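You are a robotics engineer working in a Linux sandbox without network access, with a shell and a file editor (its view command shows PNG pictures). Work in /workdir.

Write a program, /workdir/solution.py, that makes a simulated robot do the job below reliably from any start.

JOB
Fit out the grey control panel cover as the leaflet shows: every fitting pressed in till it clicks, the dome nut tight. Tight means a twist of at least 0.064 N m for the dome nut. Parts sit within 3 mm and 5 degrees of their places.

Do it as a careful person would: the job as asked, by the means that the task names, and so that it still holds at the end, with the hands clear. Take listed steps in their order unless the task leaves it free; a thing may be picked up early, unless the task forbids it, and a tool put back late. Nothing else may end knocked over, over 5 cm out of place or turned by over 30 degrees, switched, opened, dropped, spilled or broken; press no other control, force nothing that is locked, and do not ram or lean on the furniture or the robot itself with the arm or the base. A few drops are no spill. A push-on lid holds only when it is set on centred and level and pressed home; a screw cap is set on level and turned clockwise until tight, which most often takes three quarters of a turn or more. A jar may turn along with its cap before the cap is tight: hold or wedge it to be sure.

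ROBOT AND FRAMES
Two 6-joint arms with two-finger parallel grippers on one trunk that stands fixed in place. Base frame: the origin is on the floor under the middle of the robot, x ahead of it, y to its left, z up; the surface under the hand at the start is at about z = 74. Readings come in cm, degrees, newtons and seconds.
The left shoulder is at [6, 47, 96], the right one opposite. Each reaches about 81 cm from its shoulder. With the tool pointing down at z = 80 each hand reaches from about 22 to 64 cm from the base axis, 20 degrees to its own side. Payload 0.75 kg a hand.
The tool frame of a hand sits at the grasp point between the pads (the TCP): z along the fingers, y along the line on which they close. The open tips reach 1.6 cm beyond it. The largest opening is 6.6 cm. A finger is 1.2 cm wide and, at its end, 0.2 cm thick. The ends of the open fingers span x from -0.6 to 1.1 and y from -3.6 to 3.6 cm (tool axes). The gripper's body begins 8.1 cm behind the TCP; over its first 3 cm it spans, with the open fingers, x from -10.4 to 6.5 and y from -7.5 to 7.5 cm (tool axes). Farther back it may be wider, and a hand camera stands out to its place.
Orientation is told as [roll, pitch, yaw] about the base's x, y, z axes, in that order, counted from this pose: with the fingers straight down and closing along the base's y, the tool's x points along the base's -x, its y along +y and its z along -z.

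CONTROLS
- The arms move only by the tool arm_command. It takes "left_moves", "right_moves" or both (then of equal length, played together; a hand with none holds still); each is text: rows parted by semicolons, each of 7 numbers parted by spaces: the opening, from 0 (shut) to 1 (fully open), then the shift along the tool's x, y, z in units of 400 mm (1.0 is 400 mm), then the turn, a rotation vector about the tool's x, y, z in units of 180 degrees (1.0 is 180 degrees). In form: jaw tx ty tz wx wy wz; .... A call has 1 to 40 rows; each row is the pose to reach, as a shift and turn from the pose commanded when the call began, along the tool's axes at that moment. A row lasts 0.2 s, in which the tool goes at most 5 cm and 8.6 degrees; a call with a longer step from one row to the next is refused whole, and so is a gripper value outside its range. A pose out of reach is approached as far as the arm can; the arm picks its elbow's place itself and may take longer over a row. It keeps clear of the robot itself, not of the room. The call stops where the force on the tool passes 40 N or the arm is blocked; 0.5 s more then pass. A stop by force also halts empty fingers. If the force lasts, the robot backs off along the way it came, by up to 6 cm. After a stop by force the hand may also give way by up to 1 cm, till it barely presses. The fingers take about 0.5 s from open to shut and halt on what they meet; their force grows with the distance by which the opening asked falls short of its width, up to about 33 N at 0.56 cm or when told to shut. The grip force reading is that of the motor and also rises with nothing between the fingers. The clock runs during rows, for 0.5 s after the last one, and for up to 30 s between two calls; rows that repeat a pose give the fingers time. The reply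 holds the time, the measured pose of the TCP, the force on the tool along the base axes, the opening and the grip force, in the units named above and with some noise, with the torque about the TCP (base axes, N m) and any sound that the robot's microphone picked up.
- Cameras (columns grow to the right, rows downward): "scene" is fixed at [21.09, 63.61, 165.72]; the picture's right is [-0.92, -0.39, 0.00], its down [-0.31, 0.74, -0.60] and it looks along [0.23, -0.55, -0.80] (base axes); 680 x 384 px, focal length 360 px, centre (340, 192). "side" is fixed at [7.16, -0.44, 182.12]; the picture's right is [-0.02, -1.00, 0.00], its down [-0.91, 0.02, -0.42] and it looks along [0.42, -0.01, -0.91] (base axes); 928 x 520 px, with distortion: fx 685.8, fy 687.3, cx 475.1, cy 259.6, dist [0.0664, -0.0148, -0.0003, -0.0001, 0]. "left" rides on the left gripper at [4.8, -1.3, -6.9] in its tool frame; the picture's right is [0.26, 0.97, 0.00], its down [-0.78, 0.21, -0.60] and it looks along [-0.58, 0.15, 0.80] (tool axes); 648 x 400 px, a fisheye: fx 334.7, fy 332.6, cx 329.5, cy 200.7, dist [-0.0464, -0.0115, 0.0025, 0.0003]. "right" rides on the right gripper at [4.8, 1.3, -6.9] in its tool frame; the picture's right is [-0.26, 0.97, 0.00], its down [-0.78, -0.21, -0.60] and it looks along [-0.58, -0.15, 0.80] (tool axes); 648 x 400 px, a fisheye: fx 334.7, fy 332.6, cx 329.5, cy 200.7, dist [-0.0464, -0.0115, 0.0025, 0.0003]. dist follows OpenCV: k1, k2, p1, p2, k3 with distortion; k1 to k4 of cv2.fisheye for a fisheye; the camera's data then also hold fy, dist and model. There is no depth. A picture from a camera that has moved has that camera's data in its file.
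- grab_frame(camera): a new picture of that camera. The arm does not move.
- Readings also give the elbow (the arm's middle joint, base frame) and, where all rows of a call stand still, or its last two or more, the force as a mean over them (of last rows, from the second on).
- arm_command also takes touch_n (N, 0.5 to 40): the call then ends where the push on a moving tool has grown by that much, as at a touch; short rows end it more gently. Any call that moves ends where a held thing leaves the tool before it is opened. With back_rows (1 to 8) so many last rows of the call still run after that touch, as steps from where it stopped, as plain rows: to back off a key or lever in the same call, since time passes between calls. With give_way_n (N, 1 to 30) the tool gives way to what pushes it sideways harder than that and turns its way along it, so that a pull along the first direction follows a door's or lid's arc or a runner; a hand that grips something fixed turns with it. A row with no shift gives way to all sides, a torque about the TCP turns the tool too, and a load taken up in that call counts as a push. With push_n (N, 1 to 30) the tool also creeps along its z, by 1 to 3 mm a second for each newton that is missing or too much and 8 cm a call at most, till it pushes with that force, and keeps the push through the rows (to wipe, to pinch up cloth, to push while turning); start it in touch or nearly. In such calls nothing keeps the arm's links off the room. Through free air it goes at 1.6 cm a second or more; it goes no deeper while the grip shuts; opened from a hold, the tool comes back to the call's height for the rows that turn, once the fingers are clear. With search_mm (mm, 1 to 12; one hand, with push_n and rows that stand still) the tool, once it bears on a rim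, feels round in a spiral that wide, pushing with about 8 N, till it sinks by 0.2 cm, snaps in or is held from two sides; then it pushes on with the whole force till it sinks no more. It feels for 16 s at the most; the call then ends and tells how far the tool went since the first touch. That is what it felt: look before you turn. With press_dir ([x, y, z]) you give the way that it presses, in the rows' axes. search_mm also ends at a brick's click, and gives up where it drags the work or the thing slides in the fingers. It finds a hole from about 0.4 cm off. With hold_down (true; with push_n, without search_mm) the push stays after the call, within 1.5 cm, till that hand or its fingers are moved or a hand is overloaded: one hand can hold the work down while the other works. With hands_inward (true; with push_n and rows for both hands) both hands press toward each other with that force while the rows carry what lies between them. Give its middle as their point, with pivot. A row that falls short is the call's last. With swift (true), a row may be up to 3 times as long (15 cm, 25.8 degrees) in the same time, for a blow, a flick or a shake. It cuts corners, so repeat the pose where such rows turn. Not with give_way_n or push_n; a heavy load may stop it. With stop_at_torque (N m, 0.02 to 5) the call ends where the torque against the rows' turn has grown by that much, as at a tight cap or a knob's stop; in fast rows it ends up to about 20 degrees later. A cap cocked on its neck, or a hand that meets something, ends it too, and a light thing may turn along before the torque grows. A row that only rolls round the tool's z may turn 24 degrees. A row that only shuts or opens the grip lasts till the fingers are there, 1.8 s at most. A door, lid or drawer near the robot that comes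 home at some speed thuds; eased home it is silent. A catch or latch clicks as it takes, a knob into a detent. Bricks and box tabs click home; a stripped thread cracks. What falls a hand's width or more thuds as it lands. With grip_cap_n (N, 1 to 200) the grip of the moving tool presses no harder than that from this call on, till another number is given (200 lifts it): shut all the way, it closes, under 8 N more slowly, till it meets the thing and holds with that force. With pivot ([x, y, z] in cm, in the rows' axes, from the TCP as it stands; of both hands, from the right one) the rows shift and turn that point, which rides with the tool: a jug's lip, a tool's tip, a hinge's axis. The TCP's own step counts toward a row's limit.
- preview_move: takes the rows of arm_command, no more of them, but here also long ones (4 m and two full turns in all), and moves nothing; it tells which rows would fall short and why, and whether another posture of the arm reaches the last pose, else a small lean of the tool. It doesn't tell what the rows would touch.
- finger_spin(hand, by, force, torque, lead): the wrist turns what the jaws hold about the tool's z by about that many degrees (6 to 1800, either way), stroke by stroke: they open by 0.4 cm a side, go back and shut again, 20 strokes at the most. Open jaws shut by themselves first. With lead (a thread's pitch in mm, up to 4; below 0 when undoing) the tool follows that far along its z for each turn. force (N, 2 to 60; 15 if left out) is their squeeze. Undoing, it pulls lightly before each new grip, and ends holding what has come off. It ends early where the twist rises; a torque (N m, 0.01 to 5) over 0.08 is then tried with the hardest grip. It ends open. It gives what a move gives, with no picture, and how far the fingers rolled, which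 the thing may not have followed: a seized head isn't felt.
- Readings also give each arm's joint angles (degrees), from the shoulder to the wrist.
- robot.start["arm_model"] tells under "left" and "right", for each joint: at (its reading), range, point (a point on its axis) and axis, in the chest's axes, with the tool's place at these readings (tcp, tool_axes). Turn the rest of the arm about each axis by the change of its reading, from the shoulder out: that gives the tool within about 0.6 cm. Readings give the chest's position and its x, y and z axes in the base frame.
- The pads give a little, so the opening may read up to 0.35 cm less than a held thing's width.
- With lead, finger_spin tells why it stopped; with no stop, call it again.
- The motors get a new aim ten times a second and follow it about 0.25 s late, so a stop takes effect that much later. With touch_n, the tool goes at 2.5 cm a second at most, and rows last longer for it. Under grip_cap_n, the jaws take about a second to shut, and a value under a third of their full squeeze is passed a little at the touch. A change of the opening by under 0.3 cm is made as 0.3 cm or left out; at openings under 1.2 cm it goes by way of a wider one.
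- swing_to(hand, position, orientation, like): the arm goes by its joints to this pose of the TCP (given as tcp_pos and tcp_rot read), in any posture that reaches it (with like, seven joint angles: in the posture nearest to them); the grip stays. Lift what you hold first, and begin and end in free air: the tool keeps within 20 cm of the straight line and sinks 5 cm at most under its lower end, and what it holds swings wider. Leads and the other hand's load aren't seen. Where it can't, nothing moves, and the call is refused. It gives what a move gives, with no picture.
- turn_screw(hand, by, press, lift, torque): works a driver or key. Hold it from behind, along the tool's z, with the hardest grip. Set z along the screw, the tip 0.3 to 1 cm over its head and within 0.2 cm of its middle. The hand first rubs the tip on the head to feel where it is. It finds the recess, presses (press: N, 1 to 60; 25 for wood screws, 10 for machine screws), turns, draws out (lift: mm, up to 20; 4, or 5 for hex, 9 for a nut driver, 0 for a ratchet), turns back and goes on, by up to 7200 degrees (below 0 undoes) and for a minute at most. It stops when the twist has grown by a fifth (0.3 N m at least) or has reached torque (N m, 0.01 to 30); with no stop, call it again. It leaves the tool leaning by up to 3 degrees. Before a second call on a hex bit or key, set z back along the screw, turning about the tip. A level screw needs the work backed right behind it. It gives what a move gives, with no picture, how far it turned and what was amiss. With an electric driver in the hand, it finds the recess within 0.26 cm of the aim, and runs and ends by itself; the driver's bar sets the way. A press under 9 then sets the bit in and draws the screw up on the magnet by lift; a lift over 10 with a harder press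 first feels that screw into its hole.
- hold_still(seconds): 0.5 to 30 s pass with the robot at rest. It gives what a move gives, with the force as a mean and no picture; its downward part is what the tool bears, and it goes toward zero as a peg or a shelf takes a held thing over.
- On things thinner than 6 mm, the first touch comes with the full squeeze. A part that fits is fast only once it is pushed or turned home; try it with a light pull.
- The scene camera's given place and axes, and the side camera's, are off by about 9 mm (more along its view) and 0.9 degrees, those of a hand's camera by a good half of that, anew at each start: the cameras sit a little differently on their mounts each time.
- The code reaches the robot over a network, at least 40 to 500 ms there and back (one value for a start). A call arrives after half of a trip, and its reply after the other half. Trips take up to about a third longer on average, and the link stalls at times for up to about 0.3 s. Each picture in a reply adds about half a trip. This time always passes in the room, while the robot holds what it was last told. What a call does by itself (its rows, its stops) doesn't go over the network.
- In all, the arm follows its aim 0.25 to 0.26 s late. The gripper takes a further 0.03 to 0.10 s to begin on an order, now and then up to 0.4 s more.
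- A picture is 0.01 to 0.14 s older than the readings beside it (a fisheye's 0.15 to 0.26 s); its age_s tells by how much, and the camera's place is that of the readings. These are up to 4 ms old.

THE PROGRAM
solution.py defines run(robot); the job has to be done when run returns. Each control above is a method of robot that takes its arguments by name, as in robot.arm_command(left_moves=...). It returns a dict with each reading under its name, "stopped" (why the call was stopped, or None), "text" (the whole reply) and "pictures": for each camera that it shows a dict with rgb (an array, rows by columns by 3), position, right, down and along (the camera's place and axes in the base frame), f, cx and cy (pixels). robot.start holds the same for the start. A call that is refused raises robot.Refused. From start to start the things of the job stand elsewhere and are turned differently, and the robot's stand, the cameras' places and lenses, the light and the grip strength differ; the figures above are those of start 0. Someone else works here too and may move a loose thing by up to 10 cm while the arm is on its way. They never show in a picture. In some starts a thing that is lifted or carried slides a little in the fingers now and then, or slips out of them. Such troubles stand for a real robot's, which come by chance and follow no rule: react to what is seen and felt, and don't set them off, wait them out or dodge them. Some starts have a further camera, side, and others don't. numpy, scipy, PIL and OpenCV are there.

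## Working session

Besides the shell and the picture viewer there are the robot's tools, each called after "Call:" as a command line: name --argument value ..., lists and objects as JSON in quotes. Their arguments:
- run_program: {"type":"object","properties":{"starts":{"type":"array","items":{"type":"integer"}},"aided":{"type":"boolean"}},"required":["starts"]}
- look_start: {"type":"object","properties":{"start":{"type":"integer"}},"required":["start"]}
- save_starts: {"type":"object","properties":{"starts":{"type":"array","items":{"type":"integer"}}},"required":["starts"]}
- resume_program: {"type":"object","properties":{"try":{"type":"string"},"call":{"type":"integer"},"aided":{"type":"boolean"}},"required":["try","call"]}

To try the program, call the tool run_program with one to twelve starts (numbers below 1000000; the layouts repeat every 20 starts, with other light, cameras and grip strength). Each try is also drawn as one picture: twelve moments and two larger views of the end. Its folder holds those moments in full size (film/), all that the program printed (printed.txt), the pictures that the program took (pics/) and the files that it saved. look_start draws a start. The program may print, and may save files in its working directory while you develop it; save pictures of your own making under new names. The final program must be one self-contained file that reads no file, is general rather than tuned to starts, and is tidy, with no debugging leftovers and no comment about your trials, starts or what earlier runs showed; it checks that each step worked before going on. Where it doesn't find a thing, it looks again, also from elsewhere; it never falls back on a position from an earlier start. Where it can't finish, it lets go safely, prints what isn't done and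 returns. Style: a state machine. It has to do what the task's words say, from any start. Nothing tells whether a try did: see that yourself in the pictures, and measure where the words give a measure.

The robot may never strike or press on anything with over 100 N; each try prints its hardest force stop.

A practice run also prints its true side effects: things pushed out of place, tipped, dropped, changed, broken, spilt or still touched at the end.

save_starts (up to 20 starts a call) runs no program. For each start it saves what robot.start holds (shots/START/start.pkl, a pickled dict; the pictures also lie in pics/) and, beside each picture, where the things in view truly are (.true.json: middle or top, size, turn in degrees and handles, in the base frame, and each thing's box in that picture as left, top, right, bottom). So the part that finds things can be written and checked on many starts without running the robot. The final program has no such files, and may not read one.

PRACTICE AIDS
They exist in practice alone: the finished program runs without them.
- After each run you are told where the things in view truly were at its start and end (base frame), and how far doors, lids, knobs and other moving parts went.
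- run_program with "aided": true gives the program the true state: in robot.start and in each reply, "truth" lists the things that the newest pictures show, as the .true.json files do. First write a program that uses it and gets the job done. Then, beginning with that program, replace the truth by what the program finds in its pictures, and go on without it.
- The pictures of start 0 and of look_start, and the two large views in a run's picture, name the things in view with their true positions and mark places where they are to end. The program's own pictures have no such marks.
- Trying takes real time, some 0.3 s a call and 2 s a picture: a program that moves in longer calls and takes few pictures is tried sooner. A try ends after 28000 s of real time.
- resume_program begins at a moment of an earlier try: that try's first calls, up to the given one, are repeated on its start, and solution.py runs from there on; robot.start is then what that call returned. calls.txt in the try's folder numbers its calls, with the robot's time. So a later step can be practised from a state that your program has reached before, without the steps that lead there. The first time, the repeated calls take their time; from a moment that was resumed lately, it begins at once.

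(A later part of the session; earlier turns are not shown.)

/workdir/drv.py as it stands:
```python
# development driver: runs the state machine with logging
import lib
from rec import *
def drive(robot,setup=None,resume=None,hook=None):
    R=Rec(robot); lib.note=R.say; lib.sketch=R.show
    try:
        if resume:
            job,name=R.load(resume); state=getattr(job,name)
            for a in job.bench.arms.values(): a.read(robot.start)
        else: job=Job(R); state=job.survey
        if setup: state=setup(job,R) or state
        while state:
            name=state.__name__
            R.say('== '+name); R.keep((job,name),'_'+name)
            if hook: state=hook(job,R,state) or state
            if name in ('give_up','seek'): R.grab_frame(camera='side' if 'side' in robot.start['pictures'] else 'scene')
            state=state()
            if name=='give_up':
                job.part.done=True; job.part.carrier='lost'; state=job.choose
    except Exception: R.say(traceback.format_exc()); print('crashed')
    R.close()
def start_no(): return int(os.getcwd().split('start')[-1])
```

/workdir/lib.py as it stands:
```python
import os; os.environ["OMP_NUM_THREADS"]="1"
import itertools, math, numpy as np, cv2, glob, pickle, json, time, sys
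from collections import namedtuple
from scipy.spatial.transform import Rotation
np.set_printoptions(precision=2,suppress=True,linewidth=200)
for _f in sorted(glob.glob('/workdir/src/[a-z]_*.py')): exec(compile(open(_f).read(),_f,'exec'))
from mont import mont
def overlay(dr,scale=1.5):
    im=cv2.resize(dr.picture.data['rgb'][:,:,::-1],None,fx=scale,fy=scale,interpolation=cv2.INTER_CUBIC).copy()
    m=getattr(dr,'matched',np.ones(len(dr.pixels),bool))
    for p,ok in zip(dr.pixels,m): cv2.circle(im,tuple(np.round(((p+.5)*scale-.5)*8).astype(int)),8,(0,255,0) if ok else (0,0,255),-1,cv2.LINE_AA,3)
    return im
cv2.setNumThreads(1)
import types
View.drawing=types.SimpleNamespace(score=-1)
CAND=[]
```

```bash
cd /workdir && sed -n 420,640p src/g_job.py; sed -n 1,40p solution.py
```

```text
        return self.aim if self.pecks < MOST_PECKS else self.set_aside

    def set_aside(self):
        """Takes a fitting that won't go in as it is held to the table, for a new grasp."""
        print(f"The {self.part.kind} won't go in as it is held; taking it afresh.")
        self.part.setbacks += 2
        self.relay = self.free_spot()
        return self.carry

    def press(self):
        """Presses the fitting home while it is still held."""
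        part, arm = self.part, self.arm
        arm.reach(shift(*self.offset()[:2]) @ self.raised(-0.1))
        note("home", self.offset(), arm.force)  # dev
        most = {"grommet": math.inf, "bezel": 0.4}.get(part.kind, part.size.peg - 0.4)       # these two tip in the grip
        if not self.snapped() and self.offset()[2] > most:
            return self.back_off
        if part.kind not in PRESSED_BY_FINGERTIPS + ("collar",):
            self.bear_down(24)
        return self.release

    def release(self):
        part = self.part
        part.carrier, part.pose, part.pushes = "cover", part.seat, 0
        self.let_go(1.0)
        part.done = self.snapped()
        note("RESULT", part.kind, part.done, self.pecks, self.arm.sounds)  # dev
        return self.choose if part.done else self.inspect if part.kind == "collar" else self.push

    def push(self):
        """Presses on a fitting in its hole with both fingertips until it clicks."""
        part = self.part
        plan = plan_push(part, self.bench.arms, self.seat)
        note("PUSH", plan.side, "%.1f" % plan.cost, plan.grasp)  # dev
        arm = self.use(plan.side)
        arm.jaw, goal = plan.grasp.width, hand_on(self.seat, plan.grasp)
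        arm.travel(shift(z=1.2) @ goal, height=self.seat[2, 3] + part.size.height + 2.0)
        arm.move(shift(z=0.6) @ goal)
        note("above", arm.tip - apply(goal, FINGERTIP))  # dev
        arm.sounds.clear()
        arm.reach(goal)
        note("on", arm.tip - apply(goal, FINGERTIP), arm.force)  # dev
        if arm.tip[2] < apply(goal, FINGERTIP)[2] + 0.95:
            self.bear_down(30)
        arm.move(shift(z=2.0) @ arm.pose)
        part.done, part.pushes = self.snapped(), part.pushes + 1
        note("RESULT pushed", part.kind, part.done)  # dev
        return self.choose if part.done else self.inspect

    def inspect(self):
        """Looks at a fitting that hasn't clicked. The collar never does: it only has to lie in its place.
        Any other is pressed once more, which must leave it flush, or taken out and put in again."""
        bench, part, arm = self.bench, self.part, self.arm
        arm.grip(FULL_OPENING)
        view = View(self.robot, arm)
        cover = bench.measure_around(view, part)
        if cover is None:
            return self.seek
        pose, score = bench.refine(view, part, cover, (0.25, 0.25, 0.5, 3.5, 3.5, part.play))
        sketch(view, "seated")  # dev
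        off = to_twist(inverse(cover @ part.seat) @ pose)
        note("RESULT inspect %.2f" % score, off)  # dev
        if score < (0.3 if part.kind == "collar" else 0.6):
            return self.seek
        in_hole = np.hypot(*off[:2]) < 0.3 and off[2] < 0.6 * part.size.peg
        flush = in_hole and off[2] < 0.1
        if in_hole and part.kind == "collar" or flush and part.pushes > 1:
            part.done = True
            return self.choose
        part.setbacks += 1
        if flush or in_hole and part.pushes % 2 and np.hypot(*off[3:5]) < 5:
            self.seat = cover @ part.seat
            return self.push
        print(f"The {part.kind} sits askew; taking it out again.")
        part.pose = inverse(cover) @ pose
        return self.choose

    def start_nut(self):
        """Sets the nut down on the gland's thread."""
        part, arm = self.part, self.arm
        arm.follow(arm.line(arm.pose, shift(*self.offset()[:2]) @ self.raised(-0.05), 0.15), push=4.0)
        note("landed", self.offset(), arm.force)  # dev
        if self.offset()[2] > 0.22:
            return self.back_off
        part.carrier, part.pose, self.turned = "cover", part.seat, 0.0
        return self.regrip

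    def regrip(self):
        """Winds the wrist back and takes the nut afresh: gently, square on its flats and true to
        its axis, since a hand that circles round the nut works the gland out of the cover."""
        arm, width = self.arm, self.plan.grasp.width
        back = NUT_PERIOD * ((arm.joints[5] + ROLL_RANGE) // NUT_PERIOD)
        sunk = NUT_PITCH * min(self.turned, NUT_RUN) / 360
        joints = backward(arm.side, shift(z=0.05 - sunk) @ hand_on(self.seat, self.plan.grasp))
        joints[5] = backward(arm.side, arm.pose)[5] - back
        for _ in range(4):
            goal = forward(arm.side, joints)
            arm.lean(2.0)
            arm.grip(width + 1.3)
            arm.move(shift(z=goal[2, 3] + 1.2 - arm.pose[2, 3]) @ arm.pose, 0.5)
            if back:
                arm.send([arm.aim - ROLL * back] * 2)
            arm.settle(goal, 0.4, 0.15, 3)
            note("down", (inverse(goal) @ arm.pose)[:3, 3])  # dev
            arm.trim(goal[:3, 3])
            before = arm.pose  # dev
            arm.grip(0, grip_cap_n=5)
            note("regrip", (inverse(goal) @ before)[:3, 3], (inverse(goal) @ arm.pose)[:3, 3], arm.opening, arm.sounds)  # dev
            square = abs(arm.opening - width) < 0.07
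            if square and abs((inverse(goal) @ arm.pose)[0, 3]) < 0.15:
                break
            back = 0.0 if square else -NUT_PERIOD / 3
            joints[5] -= back
        if not self.holding():
            self.let_go(1.4)
            return self.give_up if self.turned else self.seek
        return self.screw

    def screw(self):
        """Turns the nut on clockwise, bearing down on it: lightly held, then firmly and slowly near its end."""
        arm, start = self.arm, self.arm.joints[5]
        if self.popped():
            return self.press_gland
        if self.turned > 2 * NUT_RUN:
            return self.give_up
        if start > ROLL_RANGE - 20:
            return self.regrip
        if self.turned < NUT_RUN - 10:
            step, angle, limit, squeeze = 10.0, min(65.0, NUT_RUN - self.turned), 0.13, LIGHT_GRIP["nut"]
        else:
            step, angle, limit, squeeze = 1.0, 36.0, 0.1, 200
        angle = min(angle, ROLL_RANGE - start)
        arm.grip(0, grip_cap_n=squeeze)
        arm.lean(8.0 if step > 5 else 14.0)
        angles = np.linspace(0, angle, 2 + int(angle / step))[1:]
        reply = arm.send([arm.aim + ROLL * a for a in angles], stop_at_torque=limit)
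        self.turned += arm.joints[5] - start
        across = arm.pose[:3, 1] * (1, 1, 0)                     # along this line the pads feel the nut's axis
        self.seat = shift(*(0.7 * across * ((arm.pose - self.seat)[:3, 3] @ across))) @ self.seat
        note("turned %.0f" % self.turned, (arm.pose - self.seat)[:3, 3], self.seat[:2, 3], "Fz %.0f" % arm.force[2], "T %.2f" % arm.twist, "lag %.1f" % (arm.aim[5] - arm.joints[5]), arm.opening, arm.sounds, bool(reply["stopped"]))  # dev
        return self.tighten if reply["stopped"] or arm.twist > 0.15 else self.screw

    def tighten(self):
        """Turns on in small steps until the wrist feels well over the twist that is asked for."""
        arm, start, felt = self.arm, self.arm.joints[5], 0
        arm.grip(0, grip_cap_n=200)
        arm.lean(12.0)
        while felt < 2 and arm.aim[5] < start + 8:
            arm.send([arm.aim + ROLL * (0.0 if felt else 0.8)] * 3)
            felt = felt + 1 if arm.twist > TIGHT else 0
            note("twist", arm.twist, "lag %.2f" % (arm.aim[5] - arm.joints[5]), "moved %.2f" % (arm.joints[5] - start), arm.opening)  # dev
        self.turned += arm.joints[5] - start
        if felt < 2 or self.popped():
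            return self.screw
        if self.turned < NUT_RUN - 200:
            return self.unscrew
        self.let_go(1.4)
        self.part.done = not self.popped()
        note("RESULT nut", self.part.done, "%.0f" % self.turned, arm.sounds)  # dev
        return self.choose if self.part.done else self.regrip

    def unscrew(self):
        """Takes off a nut that has jammed on its first turn, to set it on again."""
        part, arm = self.part, self.arm
        part.setbacks += 1
        note("RESULT jammed", self.turned)  # dev
        if arm.joints[5] - self.turned < -ROLL_RANGE - 5 or part.setbacks > MOST_SETBACKS:
            return self.give_up
        arm.lean(2.0)
        arm.send([arm.aim - ROLL * a for a in np.linspace(0, self.turned + 5, 30)])
        self.seat = level(*self.seat[:3, 3], yaw_of(arm.pose @ inverse(hand_on(np.eye(4), self.plan.grasp))))
        part.carrier, part.pose = "hand", inverse(arm.pose) @ self.seat
        return self.back_off

    def press_gland(self):
        """Presses the gland in again when it has sprung out, by its corners on both sides of the nut."""
        arm, cover, gland = self.arm, self.bench.place("cover"), self.bench.under(self.part)
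        print("The gland has sprung out; pressing it in again.")
        gland.pushes += 1
        if gland.pushes > 2 * MOST_SETBACKS:
            gland.done = False
            return self.give_up
        back = (yaw_of(cover) + 45 - yaw_of(arm.pose @ frame(DOWN))) % 90
        back -= 90 * (arm.joints[5] - back < -ROLL_RANGE)
        arm.lean(8.0)
        arm.send([arm.aim - ROLL * a for a in np.linspace(0, back, 10)])
        self.turned -= back
        arm.lean(2.0)
        arm.grip(self.plan.grasp.width + 0.25)
        arm.reach(shift(z=cover[2, 3] + 1.0 - arm.tip[2]) @ arm.pose)
        note("on gland", arm.tip[2] - cover[2, 3], arm.force, arm.opening)  # dev
        self.bear_down(30)
        note("RESULT gland again", self.snapped(), "%.0f" % self.turned)  # dev
        arm.move(shift(z=0.6) @ arm.pose)
        return self.regrip

    def give_up(self):
        """Sets down or lets go of what the hand still holds."""
        part, arm = self.part, self.arm
        note("RESULT GIVE UP", part.kind, part.carrier, arm.opening)  # dev
        if part.carrier == "hand" and self.holding():
            self.seat = self.free_spot() @ self.plan.target
            arm.travel(self.raised(1.5))
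            arm.reach(self.raised(-0.2))
        self.let_go(1.4)
        return self.finish

    def finish(self):
        """Puts the boards back, takes the hands away and tells what isn't done."""
        for side, by in self.dragged.items():
            if not self.slide_board(side, -by):
                print(f"The {side} board may not be back in its place.")
        for side, arm in self.bench.arms.items():
            arm.travel(leaning(180, 0, (42, 50 * OUTWARD[side], 98)))
        missing = [part.kind for part in self.bench.parts if not part.done]
        print("Not fitted: " + ", ".join(missing) + "." if missing else "All fittings are in and the dome nut is tight.")
        return None
"""Fits out the control panel cover as its leaflet shows.

The hand cameras find the two parts boards, the cover and each fitting by laying
drawn outlines on their pictures. A state machine (Job) then takes the fittings in
the leaflet's order, feels each into its hole, presses it in until it clicks, and
screws the dome nut tight.
"""

import itertools
import math
from collections import namedtuple

import cv2
import numpy as np
from scipy.spatial.transform import Rotation


# ---------------------------------------------------------------- geometry
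# Poses are 4 x 4 matrices; lengths are in cm and angles in degrees.

DOWN = np.diag([-1.0, 1.0, -1.0])           # tool axes at roll = pitch = yaw = 0


def turn(axis, angle):
    """Rotation matrix about the x (0), y (1) or z (2) axis."""
    c, s = math.cos(math.radians(angle)), math.sin(math.radians(angle))
    i, j = (axis + 1) % 3, (axis + 2) % 3
    m = np.eye(3)
    m[i, i], m[i, j], m[j, i], m[j, j] = c, -s, s, c
    return m


def frame(rotation=None, origin=(0.0, 0.0, 0.0)):
    m = np.eye(4)
    if rotation is not None:
        m[:3, :3] = rotation
    m[:3, 3] = origin
    return m
```

```bash
cd /workdir && cat src/f_bench.py; cat src/d_arms.py
```

```text
# --------------------------------------------------------------- the bench

OUTWARD = {"left": 1, "right": -1}


def relief(boxes, margin=0.0):
    """The height of the table with level boxes on it, each widened by a margin, as a function of points."""
    poses, halves = np.array([pose for pose, _ in boxes]), np.array([half for _, half in boxes]) + margin

    def heights(points):
        local = np.einsum("bnk,bkj->bnj", points[:, :2] - poses[:, None, :2, 3], poses[:, :2, :2])
        return np.where((np.abs(local) < halves[:, None]).all(2), poses[:, 2, 3, None], TABLE).max(0)
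    return heights


class View:
    """A picture from the camera of a hand at rest, with that hand's fingers masked."""

    def __init__(self, robot, arm):
        arm.send([arm.aim])
        self.picture = Picture(robot.grab_frame(camera=arm.side)["pictures"][arm.side])
        self.arm, self.hand = arm, arm.pose
        self.masks = [] if arm.mount is None else silhouettes(self.picture, fingers(arm.opening), arm.mount, 3)

    @property
    def camera(self):
        return self.hand @ inverse(self.arm.mount)

    def hide(self, held):
        """Masks the fitting in the hand as well."""
        self.masks += silhouettes(self.picture, held.whole, self.arm.mount @ held.pose, 3)

    def match(self, part, pose, pivot, spread, reaches=(6, 4, 3, 2)):
        """Fits a fitting, whatever lies behind it. Returns its pose, and about 1 if its outline and hues agree."""
        to_camera = inverse(self.camera)
        motion, _, drawing = fit(self.picture, [(part.whole, to_camera @ pose)], [0], to_camera @ pivot, spread,
                                 self.masks, reaches=reaches, coarse=True, alone=True)
        self.drawing = drawing  # dev
        return self.camera @ motion @ to_camera @ pose, drawing.score + 0.7 * (drawing.hue_match() - 0.7)


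class Bench:
    """What is known of the work: where the boards, the cover and the fittings are."""

    def __init__(self, robot):
        self.robot, self.survey = robot, Survey()
        self.arms = {side: Arm(robot, side, self.survey) for side in ("left", "right")}
        self.parts = [Fitting(*entry) for entry in KIT]
        self.found = set()                   # the boards and the cover, once they have been seen

    def on(self, carrier):
        return [part for part in self.parts if part.carrier == carrier]

    def under(self, part):
        """The fitting that another one is seated on."""
        return next(other for other in self.parts if other.kind == STANDS_ON[part.kind])

    def place(self, carrier):
        return np.eye(4) if carrier == "table" else self.survey.place(carrier)

    def where(self, part):
        return self.place(part.carrier) @ part.pose

    def put(self, part, carrier, pose):
        part.carrier, part.pose = carrier, inverse(self.place(carrier)) @ pose

    def bodies(self, carrier, eye):
        """A board or the cover and the fittings on it, the farthest from the eye first."""
        base = BOARDS.get(carrier) or [Patch([COVER], "cover", 0.2 if eye[2] > 18 else 0.0)] + [
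            patch for part in self.parts if part.kind not in STANDS_ON for patch in placed(hole(part.kind), part.seat)]
        parts = sorted(self.on(carrier), key=lambda p: (p.pose[2, 3] > 0.5, -math.dist(p.pose[:2, 3], eye[:2])))
        return [(base, np.eye(4))] + [(part.looks, part.pose) for part in parts], parts

    def calibrate(self, view):
        """Finds how the camera sits on its hand from the outlines of the fingers."""
        arm, best = view.arm, (0.0, None)
        given = inverse(view.picture.pose) @ arm.reading
        for depth in (0.0, 0.8, -0.8, 1.6, -1.6):
            guess = shift(z=depth) @ given
            motion, _, drawing = fit(view.picture, [(fingers(arm.opening), guess)], [0], np.eye(4),
                                     (0.4, 0.4, 0.6, 0.4, 0.4, 0.4), reaches=(14, 10, 7, 5, 3, 2), coarse=True)
            best = max(best, (drawing.score, motion @ guess), key=lambda entry: entry[0])
            if best[0] > 0.85:
                break
        if best[0] > 0.7:
            arm.mount = best[1]
            view.masks = silhouettes(view.picture, fingers(arm.opening), arm.mount, 3)
        return best[0] > 0.7

    def search(self, view, carrier):
        """Seeks a board or the cover anywhere in a view. Returns its pose, or None."""
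        if carrier == "cover":
            height, x, y, yaws = COVER_TOP, (30, 72), (-25, 35), range(-20, 21, 5)
        else:
            height, x, y, yaws = BOARD_TOP, (20, 90), sorted((0, 70 * OUTWARD[carrier])), range(-60, 61, 5)
        patches = [patch for body, pose in self.bodies(carrier, np.zeros(3))[0] for patch in placed(body, pose)]
        top = TopView(view.picture, view.camera, height, view.masks, 0.4, x, y)
        for x, y, yaw, _ in itertools.islice(top.find(patches, yaws), 2):
            pose = self.measure(view, carrier, level(x, y, height, yaw))
            if pose is not None:
                return pose
        return None

    def measure(self, view, carrier, guess=None, focus=None):
        """The pose of a board or the cover as this view shows it, or None.
        The survey learns from it. A guess stands for a thing that is not yet known."""
        arm, to_camera = view.arm, inverse(view.camera)
        if guess is None:
            pose, spread = self.place(carrier), 1.5 * self.survey.spread(arm, carrier)
            pivot = shift(*apply(view.hand, FINGERTIP))
        else:
            pose, spread = guess, np.array([1.0, 1.0, 1.2, 3.0, 3.0, 3.0])
            pivot = shift(*apply(guess, (-7, 6 * OUTWARD[carrier], 0) if carrier in BOARDS else (0, 0, 0)))
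        bodies, _ = self.bodies(carrier, apply(inverse(pose), view.camera[:3, 3]))
        bodies = [(patches, to_camera @ pose @ own) for patches, own in bodies]
        focus, fits = None if focus is None else apply(to_camera @ pose, focus), []
        for spread in (spread, np.maximum(2 * spread, (0.6, 0.6, 0.6, 1.5, 1.5, 1.5))):
            fits.append(fit(view.picture, bodies, range(len(bodies)), to_camera @ pivot, spread, view.masks,
                            coarse=spread[:3].max() > 0.3, focus=focus))
            if fits[-1][2].score > 0.6:
                break
        motion, covariance, drawing = max(fits, key=lambda result: result[2].score)
        view.drawing = drawing  # dev
        if drawing.score < (0.48 if guess is None else 0.55):
            return None
        seen = inverse(arm.mount) @ motion @ to_camera @ pose
        if guess is not None:
            self.survey.locate(carrier, (*guess[:3, 3], yaw_of(guess)), (5.0, 5.0, 0.3, 10.0))
            arms = np.cross(pivot[:3, 3] - apply(view.hand, FINGERTIP), np.eye(3)).T * math.pi / 180
            carry = np.block([[np.eye(3), arms], [np.zeros((3, 3)), np.eye(3)]])
            covariance = carry @ covariance @ carry.T
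        self.survey.loosen(carrier, 0.04)
        view.surprise = self.survey.surprise(arm, carrier, seen, covariance)  # dev
        if self.survey.surprise(arm, carrier, seen, covariance) > 6:
            self.survey.loosen(carrier, 2.0)
            if drawing.score < 0.6 or self.survey.surprise(arm, carrier, seen, covariance) > 6:
                return None
        self.survey.update(arm, carrier, seen, covariance)
        self.found.add(carrier)
        view.hand = arm.pose
        return view.hand @ seen

    def measure_around(self, view, part):
        """Measures what a fitting is on without that fitting, which may be out of place."""
        masks = view.masks
        view.masks = masks + silhouettes(view.picture, part.looks, inverse(view.camera) @ self.where(part), 12)
        pose = self.measure(view, part.carrier)
        view.masks = masks
        return pose

    def refine(self, view, part, base, spread):
        """Fits one fitting alone, on a board or the cover whose pose is known.
        Returns its pose and how well it matched."""
        to_camera = inverse(view.camera)
        bodies, parts = self.bodies(part.carrier, apply(inverse(base), view.camera[:3, 3]))
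        bodies = [(patches, to_camera @ base @ own) for patches, own in bodies]
        index = 1 + parts.index(part)
        motion, _, drawing = fit(view.picture, bodies, [index], bodies[index][1], spread, view.masks,
                                 reaches=(6, 4, 3, 2), coarse=spread[0] > 0.15)
        view.drawing = drawing  # dev
        return view.camera @ motion @ bodies[index][1], drawing.score

    def still_on(self, view, part, carrier):
        """Whether a missed fitting is in its place after all, on a board that may have been moved."""
        base = self.measure(view, carrier)
        if base is None:
            base = self.search(view, carrier)
        part.carrier = carrier
        if base is None or self.refine(view, part, base, (0.1, 0.1, 0.01, 0.1, 0.1, part.play))[1] < 0.5:
            part.carrier = None
        return part.carrier is not None

    def loose(self, view, part, pose, askew=False):
        """Fits a fitting that is in no pocket or hole, allowing if asked for it resting `askew`.
        Returns its pose and how well it matched."""
        pivot = level(*pose[:3, 3], yaw_of(pose))
        roll, play = (0.1 if part.round else 9.0, 6.0) if lying(pose) else (9.0, part.play)
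        plain = view.match(part, pose, pivot, (0.4, 0.4, 0.02, 0.1, 0.1, play))
        if not askew or plain[1] > 0.9:
            return plain
        tipped = view.match(part, pose, pivot, (0.5, 0.5, 0.6, roll, 9.0, play))
        return tipped if tipped[1] > plain[1] + 0.1 else plain

    def in_hand(self, view, part):
        """The pose of the held fitting in the hand, allowing for it having slid or tipped if need be."""
        mount, best, most = view.arm.mount, part.pose, 0.3
        for spread in ((0.12, 0.03, 0.07, 0.5, 2.5, 0.5), (0.35, 0.05, 0.35, 1.0, 12.0, 1.0)):
            motion, _, drawing = fit(view.picture, [(part.whole, mount @ part.pose)], [0], mount @ shift(*FINGERTIP),
                                     spread, view.masks, reaches=(6, 4, 3, 2), coarse=True, alone=True)
            note("held %.2f" % drawing.score, to_twist(shift(*-FINGERTIP) @ inverse(mount) @ motion @ mount @ shift(*FINGERTIP)))  # dev
            if drawing.score > most:
                best, most = inverse(mount) @ motion @ mount @ part.pose, drawing.score + 0.1
                view.drawing = drawing  # dev
            if drawing.score > 0.8:
                break
        return best

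    def blocks(self):
        """The boards, the cover, its fixture and the leaflet as boxes: the top face's middle, and its half sizes."""
        boards = [(self.place(side) @ shift(-7.51, 6.0 * OUTWARD[side]), (12.18, 10.48)) for side in BOARDS]
        cover = self.place("cover")
        return boards + [(cover, (10.27, 17.3)), (cover @ shift(z=BOARD_TOP - COVER_TOP), (12.8, 19.8)),
                         (cover @ shift(27.0, 0.0, 20.0), (8.0, 20.0))]

    def room(self, part, gap):
        """A test of whether a hand, opened by a gap beyond a width, keeps clear of everything but the
        fitting at a pose. Its pocket always leaves room, and its seat has only the leaflet in the way."""
        floor = relief(self.blocks() + [(self.where(other) @ shift(z=other.size.height), (other.size.half * 2)[:2])
                                        for other in self.parts if other is not part and other.carrier in self.found])

        leaflet, seat = relief(self.blocks()[-1:]), self.place("cover") @ part.seat

        def free(pose, hand, width):
            if not part.strayed and pose[2, 3] > BOARD_TOP - 0.5:
                return True
            points = apply(hand, hand_points(min(width + gap, FULL_OPENING)))
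            return (points[:, 2] > (leaflet if np.array_equal(pose, seat) else floor)(points)).all()
        return free

    def hovering(self, part, pose):
        """How far a stray fitting at a pose is above resting on anything; negative where it is sunk in."""
        points, play = apply(pose, part.corners), np.where(part.corners[:, 2:] < -0.05, 0.4, 0.0)
        borne = np.ones(len(points), bool)
        for other in self.parts:
            for carrier, place in (other.home, ("cover", other.seat)):
                if other.carrier != carrier and other.kind in HOLES:             # an empty pocket or hole
                    local = apply(inverse(self.place(carrier) @ place), points)[:, :2]
                    borne &= (np.abs(local) > HOLES[other.kind][:, :2].max(0) + play).any(1)
        least, most = (points[:, 2] - relief(self.blocks(), margin)(points) for margin in (0.5, -0.5))
        return np.clip(0.0, least.min(), most[borne].min()) if borne.any() else math.inf

    def attitude(self, views, part, sightings):
        """The pose of a stray fitting from its rough poses in two views, and how well it matches."""
        def match(view, pose, spread, reaches=(6, 4, 3, 2)):
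            return view.match(part, pose, shift(*apply(pose, part.core)), spread, reaches)

        def centred(rotation, poses):
            core = crossing([(view.camera[:3, 3], apply(pose, part.core)) for view, pose in zip(views, poses)])
            return frame(rotation, core - rotation @ part.core)

        def merit(result):
            pose, score = result
            return score - 0.25 * np.clip(abs(self.hovering(part, pose)) - 0.3, 0, 1.2) - tilt_of(pose) / 6000

        rough = [match(views[0], centred(rotation, sightings), (0.25, 0.25, 0.05, 8, 8, 8), (4, 2))
                 for rotation in part.attitudes(yaw_of(sightings[1]))]
        fine = []
        for pose, _ in sorted(rough, key=lambda result: -result[1] - merit(result))[:12]:
            second, _ = match(views[1], pose, (0.25, 0.25, 0.05, 4, 4, 4))
            first, _ = match(views[0], second, (0.25, 0.25, 0.05, 0.1, 0.1, 0.1))
            pose = centred(second[:3, :3], (first, second))
            fine.append((pose, np.mean([match(view, pose, (0.04,) * 6, (2,))[1] for view in views])))
        note("attitudes", " ".join("%.0f:%.2f(%.1f)" % (tilt_of(p), s, self.hovering(part, p)) for p, s in sorted(fine, key=merit)[:-5:-1]))  # dev
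        pose, score = max(fine, key=merit)
        match(views[1], pose, (0.01,) * 6)  # dev
        if lying(pose) and (part.round or part.kind == "nut"):           # give it a level y axis
            pose[:3, :3] = turn(2, math.degrees(math.atan2(pose[1, 2], pose[0, 2]))) @ turn(1, tilt_of(pose))
        return shift(z=-np.clip(self.hovering(part, pose), -0.5, 0.3)) @ pose, merit((pose, score))

    def spot(self, view, part, last, distance):
        """Seeks a stray fitting within a distance of its last pose, at rest on the table, a board or the cover.
        Returns its pose, or None."""
        to_camera, masks, floor = inverse(view.camera), list(view.masks), relief(self.blocks())
        for other in self.parts:
            if other is not part and other.carrier in self.found:
                masks += silhouettes(view.picture, other.looks, to_camera @ self.where(other), 2)
        faces = [patch if len(patch.shapes) > 1 else patch._replace(colour=patch.colour.split()[0])
                 for patch in part.whole if patch.trust > 0]
        best, most = None, 0.5
        sunk = [(BOARD_TOP, np.eye(4)), (COVER_TOP, np.eye(4))]          # in a pocket or hole
        for height, rest in [*itertools.product((TABLE, BOARD_TOP, COVER_TOP), part.rests()), *sunk]:
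            yaws = range(0, 360, 10) if lying(rest) else [0] if part.round else range(-90, 90, 10)
            top = TopView(view.picture, view.camera, height + apply(rest, (0, 0, 0.8 * part.size.height))[2], masks,
                          0.15, *(last[:2, 3:] + np.array([-1, 1]) * (distance + 5)))
            places = (place for place in itertools.islice(top.find(placed(faces, rest), yaws, 7.0, 0.7), 12)
                      if math.dist(place[:2], last[:2, 3]) < distance and abs(floor(np.array([place]))[0] - height) < 1)
            for x, y, yaw, likeness in itertools.islice(places, 3):
                pose, score = self.loose(view, part, level(x, y, height, yaw) @ rest, askew=True)
                merit = score + 0.5 * likeness - 0.004 * math.dist((x, y), last[:2, 3]) - tilt_of(rest) / 1200
                merit -= 0.12 * sum(math.dist((x, y), earlier) < 1.0 for earlier in part.sightings)
                if merit > 0.6: note("spot", pose[:3, 3], "%.0f %.2f %.2f %.2f" % (tilt_of(pose), likeness, score, merit))  # dev
                if merit > most:
                    best, most = pose, merit
                    view.best = view.drawing  # dev
        return best
# -------------------------------------------------------------------- arms

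FULL_OPENING = 6.59
CRUISE = 85.5                                # height of the fingertips on their way
SAG = np.array([0.0, -0.35, -0.15, 0.0, 0.0, 0.0])       # how far a motor's aim leads its joint at rest
PLAY = np.array([0.1, 0.85, 0.5, 0.15, 0.25, 0.15])      # and by how much more while it moves
STIFFNESS = np.array([43.0, 265.0, 227.0, 10.4, 37.0, 10.4])     # of the joints, N m per radian


class Survey:
    """A Kalman filter over the zero errors of the joints and over the places
    (x, y, z, yaw) of the two boards and the cover."""

    ZEROS = {"left": slice(0, 6), "right": slice(6, 12)}
    PLACES = {"left": slice(12, 16), "right": slice(16, 20), "cover": slice(20, 24)}
    NOISE = np.array([0.1, 0.1, 0.1, 0.3, 0.3, 0.3])

    def __init__(self):
        self.state = np.zeros(24)
        self.covariance = np.diag(np.r_[np.tile([1.5, 1.2, 1.5, 3.0, 3.0, 2.0], 2), np.ones(12)] ** 2)

    def zero(self, side):
        return self.state[self.ZEROS[side]]

    def place(self, name):
        return level(*self.state[self.PLACES[name]])

    def locate(self, name, place, spread):
        """Forgets where a thing was and starts again from a rough place."""
        slot = self.PLACES[name]
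        self.state[slot] = place
        self.covariance[slot, :] = self.covariance[:, slot] = 0.0
        self.covariance[slot, slot] = np.diag(np.square(spread))

    def _mismatch(self, state, arm, name, seen):
        """The twist about the fingertips from where a thing should be to where it was seen."""
        hand = forward(arm.side, arm.joints + state[self.ZEROS[arm.side]])
        pivot = shift(*apply(hand, FINGERTIP))
        return to_twist(inverse(pivot) @ hand @ seen @ inverse(level(*state[self.PLACES[name]])) @ pivot)

    def _slope(self, state, arm, name, seen):
        base, slope = self._mismatch(state, arm, name, seen), np.zeros((6, 24))
        for i in np.r_[self.ZEROS[arm.side], self.PLACES[name]]:
            slope[:, i] = (self._mismatch(state + 1e-4 * np.eye(24)[i], arm, name, seen) - base) / 1e-4
        return base, slope

    def spread(self, arm, name):
        """How far a thing may be seen off its place, as a twist about the fingertips."""
        _, slope = self._slope(self.state, arm, name, inverse(arm.pose) @ self.place(name))
        return np.sqrt(np.diag(slope @ self.covariance @ slope.T) + self.NOISE ** 2)

    def loosen(self, name, distance):
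        """Allows for a thing having been nudged."""
        slot = self.PLACES[name]
        self.covariance[slot, slot] += np.diag(np.square([distance, distance, 0.0, 3 * distance]))

    def surprise(self, arm, name, seen, covariance):
        """How many standard deviations lie between a sighting and what was expected."""
        mismatch, slope = self._slope(self.state, arm, name, seen)
        total = slope @ self.covariance @ slope.T + covariance + np.diag(self.NOISE ** 2)
        return math.sqrt(mismatch @ np.linalg.solve(total, mismatch))

    def update(self, arm, name, seen, covariance):
        state = self.state
        for _ in range(3):
            mismatch, slope = self._slope(state, arm, name, seen)
            total = slope @ self.covariance @ slope.T + covariance + np.diag(self.NOISE ** 2)
            gain = self.covariance @ slope.T @ np.linalg.inv(total)
            state = self.state - gain @ (mismatch + slope @ (self.state - state))
        self.state, self.covariance = state, self.covariance - gain @ total @ gain.T


class Arm:
    """One arm. Goals are true poses: the joints' zero errors and their
    friction are allowed for on the way to the motors."""

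    def __init__(self, robot, side, survey):
        self.robot, self.side, self.survey = robot, side, survey
        self.read(robot.start)
        self.aim, self.slack = self.joints + SAG, np.zeros(6)
        self.jaw = min(self.opening, FULL_OPENING)
        self.mount = None                    # the tool's pose in its camera's frame
        self.sounds = []                     # fittings snapping in and popping out

    def read(self, reply):
        axes = Rotation.from_euler("xyz", reply[self.side + "_tcp_rot"], degrees=True).as_matrix() @ DOWN
        self.reading = frame(axes, reply[self.side + "_tcp_pos"])
        self.joints = backward(self.side, self.reading)
        self.opening = reply[self.side + "_gripper_width"]
        self.force = np.array(reply.get(self.side + "_mean force", reply[self.side + "_ft_force"]))
        self.twist = reply[self.side + "_wrist_torque"][2]

    @property
    def pose(self):
        return forward(self.side, self.joints + self.survey.zero(self.side))

    @property
    def tip(self):
        return apply(self.pose, FINGERTIP)

    def joints_for(self, pose):
        return backward(self.side, pose) - self.survey.zero(self.side)

    def send(self, aims, **options):
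        """Plays the motors' aims as rows, with more rows where a step is too long."""
        path = [(self.aim, forward(self.side, self.aim))]
        for aim in aims:
            start = path[-1][0]
            step = to_twist(inverse(path[-1][1]) @ forward(self.side, aim))
            most = 22.0 if np.array_equal(aim[:5], start[:5]) else 7.8
            angle = max(np.linalg.norm(step[3:]), np.abs(aim - start).max())
            count = 1 + int(max(np.linalg.norm(step[:3]) / 4.5, angle / most))
            path += [(q, forward(self.side, q)) for q in np.linspace(start, aim, count + 1)[1:]]
        for first in range(0, len(path) - 1, 40):
            base, rows = inverse(path[first][1]), []
            for self.aim, pose in path[first + 1:first + 41]:
                twist = to_twist(base @ pose) / (40, 40, 40, 180, 180, 180)
                rows.append(" ".join(f"{value:.6f}" for value in (self.jaw / FULL_OPENING, *twist)))
            reply = self.robot.arm_command(**{self.side + "_moves": ";".join(rows)}, **options)
            self.read(reply)
            self.sounds += [sound for sound in ("snap", "pop") if sound in reply["text"].partition("heard")[2]]
            if reply["stopped"] or "out of reach" in reply["text"]:      # the rest of the rows did not run
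                self.aim = self.joints + SAG + PLAY * self.slack
                break
        return reply

    def follow(self, path, push=0.0):
        """Moves through a list of joint readings, leading each joint by its friction,
        and then pushes straight down with a force (N)."""
        previous, aims = self.joints, []
        for q in path:
            self.slack = np.clip(self.slack + (q - previous) / (0.03 + 0.1 * PLAY), -1, 1)
            aims.append(q + SAG + PLAY * self.slack)
            previous = q
        if push:
            aims += [aims[-1] + self.yielding((0, 0, -force)) for force in np.linspace(0, push, 4)[1:]]
        return self.send(aims + aims[-1:])

    def glide(self, path):
        """Follows a path that ends in free air, and learns from where the joints come to rest."""
        before = self.joints
        reply = self.follow(path)
        lead = self.aim - self.joints - SAG
        stuck = np.abs(self.joints - before) < 0.1
        self.slack = np.where(stuck, np.clip(lead / PLAY, -1, 1), self.slack)
        far = np.abs(self.joints - before).max() > 8
        self.aim = self.aim - (0.8 if far else 0.4) * (lead - PLAY * self.slack)
        return reply

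    def line(self, start, goal, step):
        distance = np.linalg.norm(to_twist(inverse(start) @ goal) * (1, 1, 1, 0.4, 0.4, 0.4))
        distance = max(distance, 0.35 * np.abs(backward(self.side, goal) - backward(self.side, start))[:3].max())
        return [self.joints_for(between(start, goal, f)) for f in np.linspace(0, 1, 2 + int(distance / step))[1:]]

    def move(self, goal, step=1.0):
        """Goes straight to a pose in free air."""
        return self.glide(self.line(self.pose, goal, step))

    def reach(self, goal, step=0.2):
        """Goes straight and slowly to a pose, expecting to touch something."""
        return self.follow(self.line(self.pose, goal, step))

    def lean(self, force):
        """Bears straight down with a force (N) on what the hand touches, and pushes no other way."""
        self.slack = np.zeros(6)
        return self.send([self.joints + SAG + self.yielding((0, 0, -force))] * 2)

    def trim(self, point):
        """Lets the arm rest and brings the TCP right over a point with the wrist, which has little friction."""
        self.lean(0.0)
        for _ in range(4):
            miss = (point - self.pose[:3, 3])[:2]
            if np.hypot(*miss) < 0.05:
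                break
            bend = np.linalg.solve(tip_jacobian(self.side, self.joints)[:2, 3:5], miss)
            self.send([self.aim + np.r_[0, 0, 0, np.clip(bend, -1.5, 1.5), 0]] * 2)

    def settle(self, goal, sideways, upward, tries=4):
        """Goes straight to a pose, and again until the fingertips are that near it."""
        for _ in range(tries):
            self.move(goal)
            miss = self.tip - apply(goal, FINGERTIP)
            if np.hypot(*miss[:2]) < sideways and abs(miss[2]) < upward:
                return True
        return False

    def travel(self, goal, height=CRUISE, path=()):
        """Rises, swings over by the joints and comes down on the goal from above."""
        start = forward(self.side, path[-1] + self.survey.zero(self.side)) if len(path) else self.pose
        low, high = (apply(p, FINGERTIP)[2] for p in (start, goal))
        up, over = shift(z=max(height - low, 0.0)) @ start, shift(z=max(height - high, 1.0)) @ goal
        a, b = backward(self.side, up), backward(self.side, over)
        count = 3 + int(max(np.linalg.norm(up[:3, 3] - over[:3, 3]) / 3.2, np.abs(b - a).max() / 6.0))
        swing = [forward(self.side, a + (b - a) * (f - 0.1 * math.sin(2 * math.pi * f)))
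                 for f in np.linspace(0, 1, count + 1)[1:]]
        swing = [self.joints_for(shift(z=max(height - apply(p, FINGERTIP)[2], 0.0)) @ p) for p in swing]
        down = self.line(over, goal, 1.5)
        return self.glide(list(path) + self.line(start, up, 2.0) + swing + down + down[-1:])

    def grip(self, opening, rows=2, **options):
        self.jaw = min(opening, FULL_OPENING)
        return self.send([self.aim] * rows, **options)

    def yielding(self, force):
        """How far the joints give, in degrees, when the fingertips push with a force (N)."""
        lever = tip_jacobian(self.side, self.joints) * 0.573
        return np.degrees(lever.T @ force / STIFFNESS)
```

```bash
cd /workdir && cat runs/045_start258/printed.txt; ls runs/045_start258/pics | grep png | sort -n | tr '\n' ' '; echo; cat runs/044_start238/printed.txt; ls runs | grep -E "start(18|38|58|78|98|118|138|158|218|238|258)$"; cat rp.py | head -50; cat sol_dev.py | head -30; cat build.py
```

```text
The grille isn't where it was; looking for it.
The grille isn't where it was; looking for it.
The grille isn't where it was; looking for it.
The grille isn't where it was; looking for it.
The grille isn't where it was; looking for it.
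The gland has sprung out; pressing it in again.
The window isn't in the hand; looking for it.
All fittings are in and the dome nut is tight.
000_left.png 000_right.png 000_scene.png 000_side.png 005_right.png 009_right.png 014_left.png 018_left.png 022_left.png 029_left.png 044_left.png 053_left.png 069_right.png 076_right.png 105_right.png 111_right.png 123_right.png 130_right.png 141_right.png 144_right.png 147_right.png 159_right.png 163_right.png 166_right.png 170_right.png 173_right.png 176_right.png 188_right.png 191_right.png 194_right.png 198_right.png 201_right.png 204_right.png 216_right.png 219_right.png 222_right.png 226_right.png 229_right.png 232_right.png 244_right.png 247_right.png 250_right.png 254_right.png 257_right.png 260_right.png 271_right.png 275_right.png 278_right.png 282_right.png 288_right.png 300_right.png 306_right.png 324_left.png 329_left.png 341_left.png 347_left.png 364_left.png 371_left.png 383_left.png 390_left.png 402_right.png 407_right.png 417_left.png 424_left.png 436_left.png 443_left.png 457_right.png 462_right.png 475_right.png 480_right.png 489_right.png 493_left.png 499_left.png 510_left.png 519_left.png 537_left.png 545_left.png 673_right.png 678_right.png 690_right.png 697_right.png 700_right.png 703_right.png 706_right.png 712_right.png 722_left.png 729_left.png 
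The grille isn't where it was; looking for it.
The gland has sprung out; pressing it in again.
All fittings are in and the dome nut is tight.
028_start118
029_start118
031_start158
037_start218
044_start238
045_start258
# replay helpers
from lib import *
import functools
class U(pickle.Unpickler):
    def persistent_load(self,i): return None
@functools.lru_cache(None)
def hist(run): return {n:(name,kw,rep) for n,name,kw,rep in pickle.load(open('runs/%s/hist.pkl'%run,'rb'))}
@functools.lru_cache(None)
def picmap(run):
    files=[f for f in sorted(glob.glob('runs/%s/pics/*.png'%run),key=lambda f:int(os.path.basename(f).split('_')[0])) if not os.path.basename(f).startswith('000')]
    calls=[n for n,(name,kw,rep) in hist(run).items() if name=='grab_frame']
    assert len(files)==len(calls),(len(files),len(calls))
    return dict(zip(calls,files))
def picdata(run,n):
    f=picmap(run)[n]; d=json.load(open(f[:-4]+'.json')); d['rgb']=cv2.imread(f)[:,:,::-1].copy(); return d
class Fake:
    def __init__(s,run,n): s.run,s.n=run,n
    def grab_frame(s,camera): return {'pictures':{camera:picdata(s.run,s.n)}}
def states(run,name): return sorted((int(os.path.basename(f).split('_')[0]),f) for f in glob.glob('runs/%s/st/*_%s.pkl'%(run,name)))
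def load(f):
    job=U(open(f,'rb')).load()[0]
    for p in job.bench.parts:
        fresh=Fitting(p.step,p.kind,'left',(0,0),p.seat[:2,3]); p.looks,p.whole,p.size,p.corners,p.core,p.small=fresh.looks,fresh.whole,fresh.size,fresh.corners,fresh.core,fresh.small
    for p,k in zip(job.bench.parts,KIT):
        p.home=k[2],shift(*k[3]); p.sightings=[]
        if p.carrier=='lost': p.carrier=None
    return job
def crop(im,x,y,w=80,h=60,s=6):
    x=int(np.clip(x,w//2,im.shape[1]-w//2)); y=int(np.clip(y,h//2,im.shape[0]-h//2))
    return cv2.resize(im[y-h//2:y+h//2,x-w//2:x+w//2],None,fx=s,fy=s,interpolation=cv2.INTER_CUBIC)
def grid(ims,cols,out='v/a.png'):
    ims=list(ims)+[np.zeros_like(ims[0])]*(-len(ims)%cols)
    cv2.imwrite(out,np.vstack([np.hstack(ims[i:i+cols]) for i in range(0,len(ims),cols)]))
import lib
lib.note=lambda *a:None; lib.sketch=lambda *a:None
def view_at(run,job,n):
    h=hist(run); side=h[n][1]['camera']; arm=job.bench.arms[side]
    arm.read(h[n-1][2]); arm.send=lambda *a,**k:None
    return View(Fake(run,n),arm)
def sights(run):
    """(job, picture number) for the first picture of each approach"""
    h=hist(run)
    for n,f in states(run,'approach'):
        m=next((k for k in range(n+1,n+8) if k in h and h[k][0]=='grab_frame'),None)
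        if m: yield load(f),m
import sys; sys.path.insert(0,'/workdir')
from drv import *
def run(robot): drive(robot)
# joins src/ into one file without the development lines
import glob,re,sys,ast
head='''"""Fits out the control panel cover as its leaflet shows.

The hand cameras find the two parts boards, the cover and each fitting by laying
drawn outlines on their pictures. A state machine (Job) then takes the fittings in
the leaflet's order, feels each into its hole, presses it in until it clicks, and
screws the dome nut tight.
"""

import itertools
import math
from collections import namedtuple

import cv2
import numpy as np
from scipy.spatial.transform import Rotation
'''
tail='''def run(robot):
    state = Job(robot).survey
    while state is not None:
        state = state()
'''
parts=[head]
for f in sorted(glob.glob('/workdir/src/[a-z]_*.py')):
    parts.append(''.join(l for l in open(f) if not l.rstrip().endswith('# dev')).strip('\n')+'\n')
parts.append(tail)
text='\n\n'.join(parts)
ast.parse(text)
assert 'note(' not in text and 'sketch(' not in text and '# dev' not in text
open(sys.argv[1] if len(sys.argv)>1 else '/workdir/final.py','w').write(text)
print(len(text.splitlines()),'lines')
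```

```bash
cd /workdir && python3 - <<'E'
import glob,cv2,numpy as np,os
d='runs/045_start258/pics/'
t=[]
for n in (123,130,141,144,147,159,163,166,170,173,176,188):
    p=d+'%03d_right.png'%n
    im=cv2.imread(p); cv2.putText(im,os.path.basename(p),(5,25),0,0.7,(0,255,255),2); t.append(im)
cv2.imwrite('v/a.png',np.vstack([np.hstack(t[i:i+3]) for i in range(0,12,3)]))
E
sed -n 108,190p runs/045_start258/calls.txt | cut -c1-120 | tr '\n' '|'; cat drv.py
```

```text
108 205.8 s arm_command|109 206.9 s arm_command|110 208.3 s arm_command|111 217.1 s arm_command|112 219.7 s arm_command|113 220.4 s arm_command|114 220.5 s grab_frame|115 221.4 s arm_command|116 222.2 s arm_command|117 222.3 s grab_frame|118 223.3 s arm_command|119 224.0 s arm_command|120 224.1 s grab_frame|121 225.1 s arm_command|122 225.9 s arm_command|123 226.7 s arm_command|124 227.4 s arm_command|125 228.8 s arm_command|126 229.8 s arm_command|127 230.9 s arm_command|128 232.3 s arm_command|129 239.3 s arm_command|130 240.1 s arm_command|131 240.2 s grab_frame|132 246.7 s arm_command|133 247.5 s arm_command|134 247.6 s grab_frame|135 250.9 s arm_command|136 251.7 s arm_command|137 251.8 s grab_frame|138 264.9 s arm_command|139 265.7 s arm_command|140 265.7 s grab_frame|141 266.8 s arm_command|142 267.6 s arm_command|143 267.6 s grab_frame|144 268.6 s arm_command|145 269.4 s arm_command|146 269.4 s grab_frame|147 270.4 s arm_command|148 271.2 s arm_command|149 271.9 s arm_command|150 272.7 s arm_command|151 274.1 s arm_command|152 275.1 s arm_command|153 276.3 s arm_command|154 277.9 s arm_command|155 284.6 s arm_command|156 285.4 s arm_command|157 285.5 s grab_frame|158 292.6 s arm_command|159 293.4 s arm_command|160 293.5 s grab_frame|161 296.6 s arm_command|162 297.4 s arm_command|163 297.4 s grab_frame|164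 311.7 s arm_command|165 312.5 s arm_command|166 312.5 s grab_frame|167 313.5 s arm_command|168 314.3 s arm_command|169 314.4 s grab_frame|170 315.4 s arm_command|171 316.1 s arm_command|172 316.2 s grab_frame|173 317.2 s arm_command|174 318.0 s arm_command|175 318.8 s arm_command|176 319.5 s arm_command|177 320.9 s arm_command|178 321.9 s arm_command|179 323.1 s arm_command|180 324.6 s arm_command|181 331.4 s arm_command|182 332.2 s arm_command|183 332.2 s grab_frame|184 339.3 s arm_command|185 340.1 s arm_command|186 340.1 s grab_frame|187 343.2 s arm_command|188 344.0 s arm_command|189 344.1 s grab_frame|190 357.9 s arm_command|# development driver: runs the state machine with logging
import lib
from rec import *
def drive(robot,setup=None,resume=None,hook=None):
    R=Rec(robot); lib.note=R.say; lib.sketch=R.show
    try:
        if resume:
            job,name=R.load(resume); state=getattr(job,name)
            for a in job.bench.arms.values(): a.read(robot.start)
        else: job=Job(R); state=job.survey
        if setup: state=setup(job,R) or state
        while state:
            name=state.__name__
            R.say('== '+name); R.keep((job,name),'_'+name)
            if hook: state=hook(job,R,state) or state
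            if name in ('give_up','seek'): R.grab_frame(camera='side' if 'side' in robot.start['pictures'] else 'scene')
            state=state()
            if name=='give_up':
                job.part.done=True; job.part.carrier='lost'; state=job.choose
    except Exception: R.say(traceback.format_exc()); print('crashed')
    R.close()
def start_no(): return int(os.getcwd().split('start')[-1])
```

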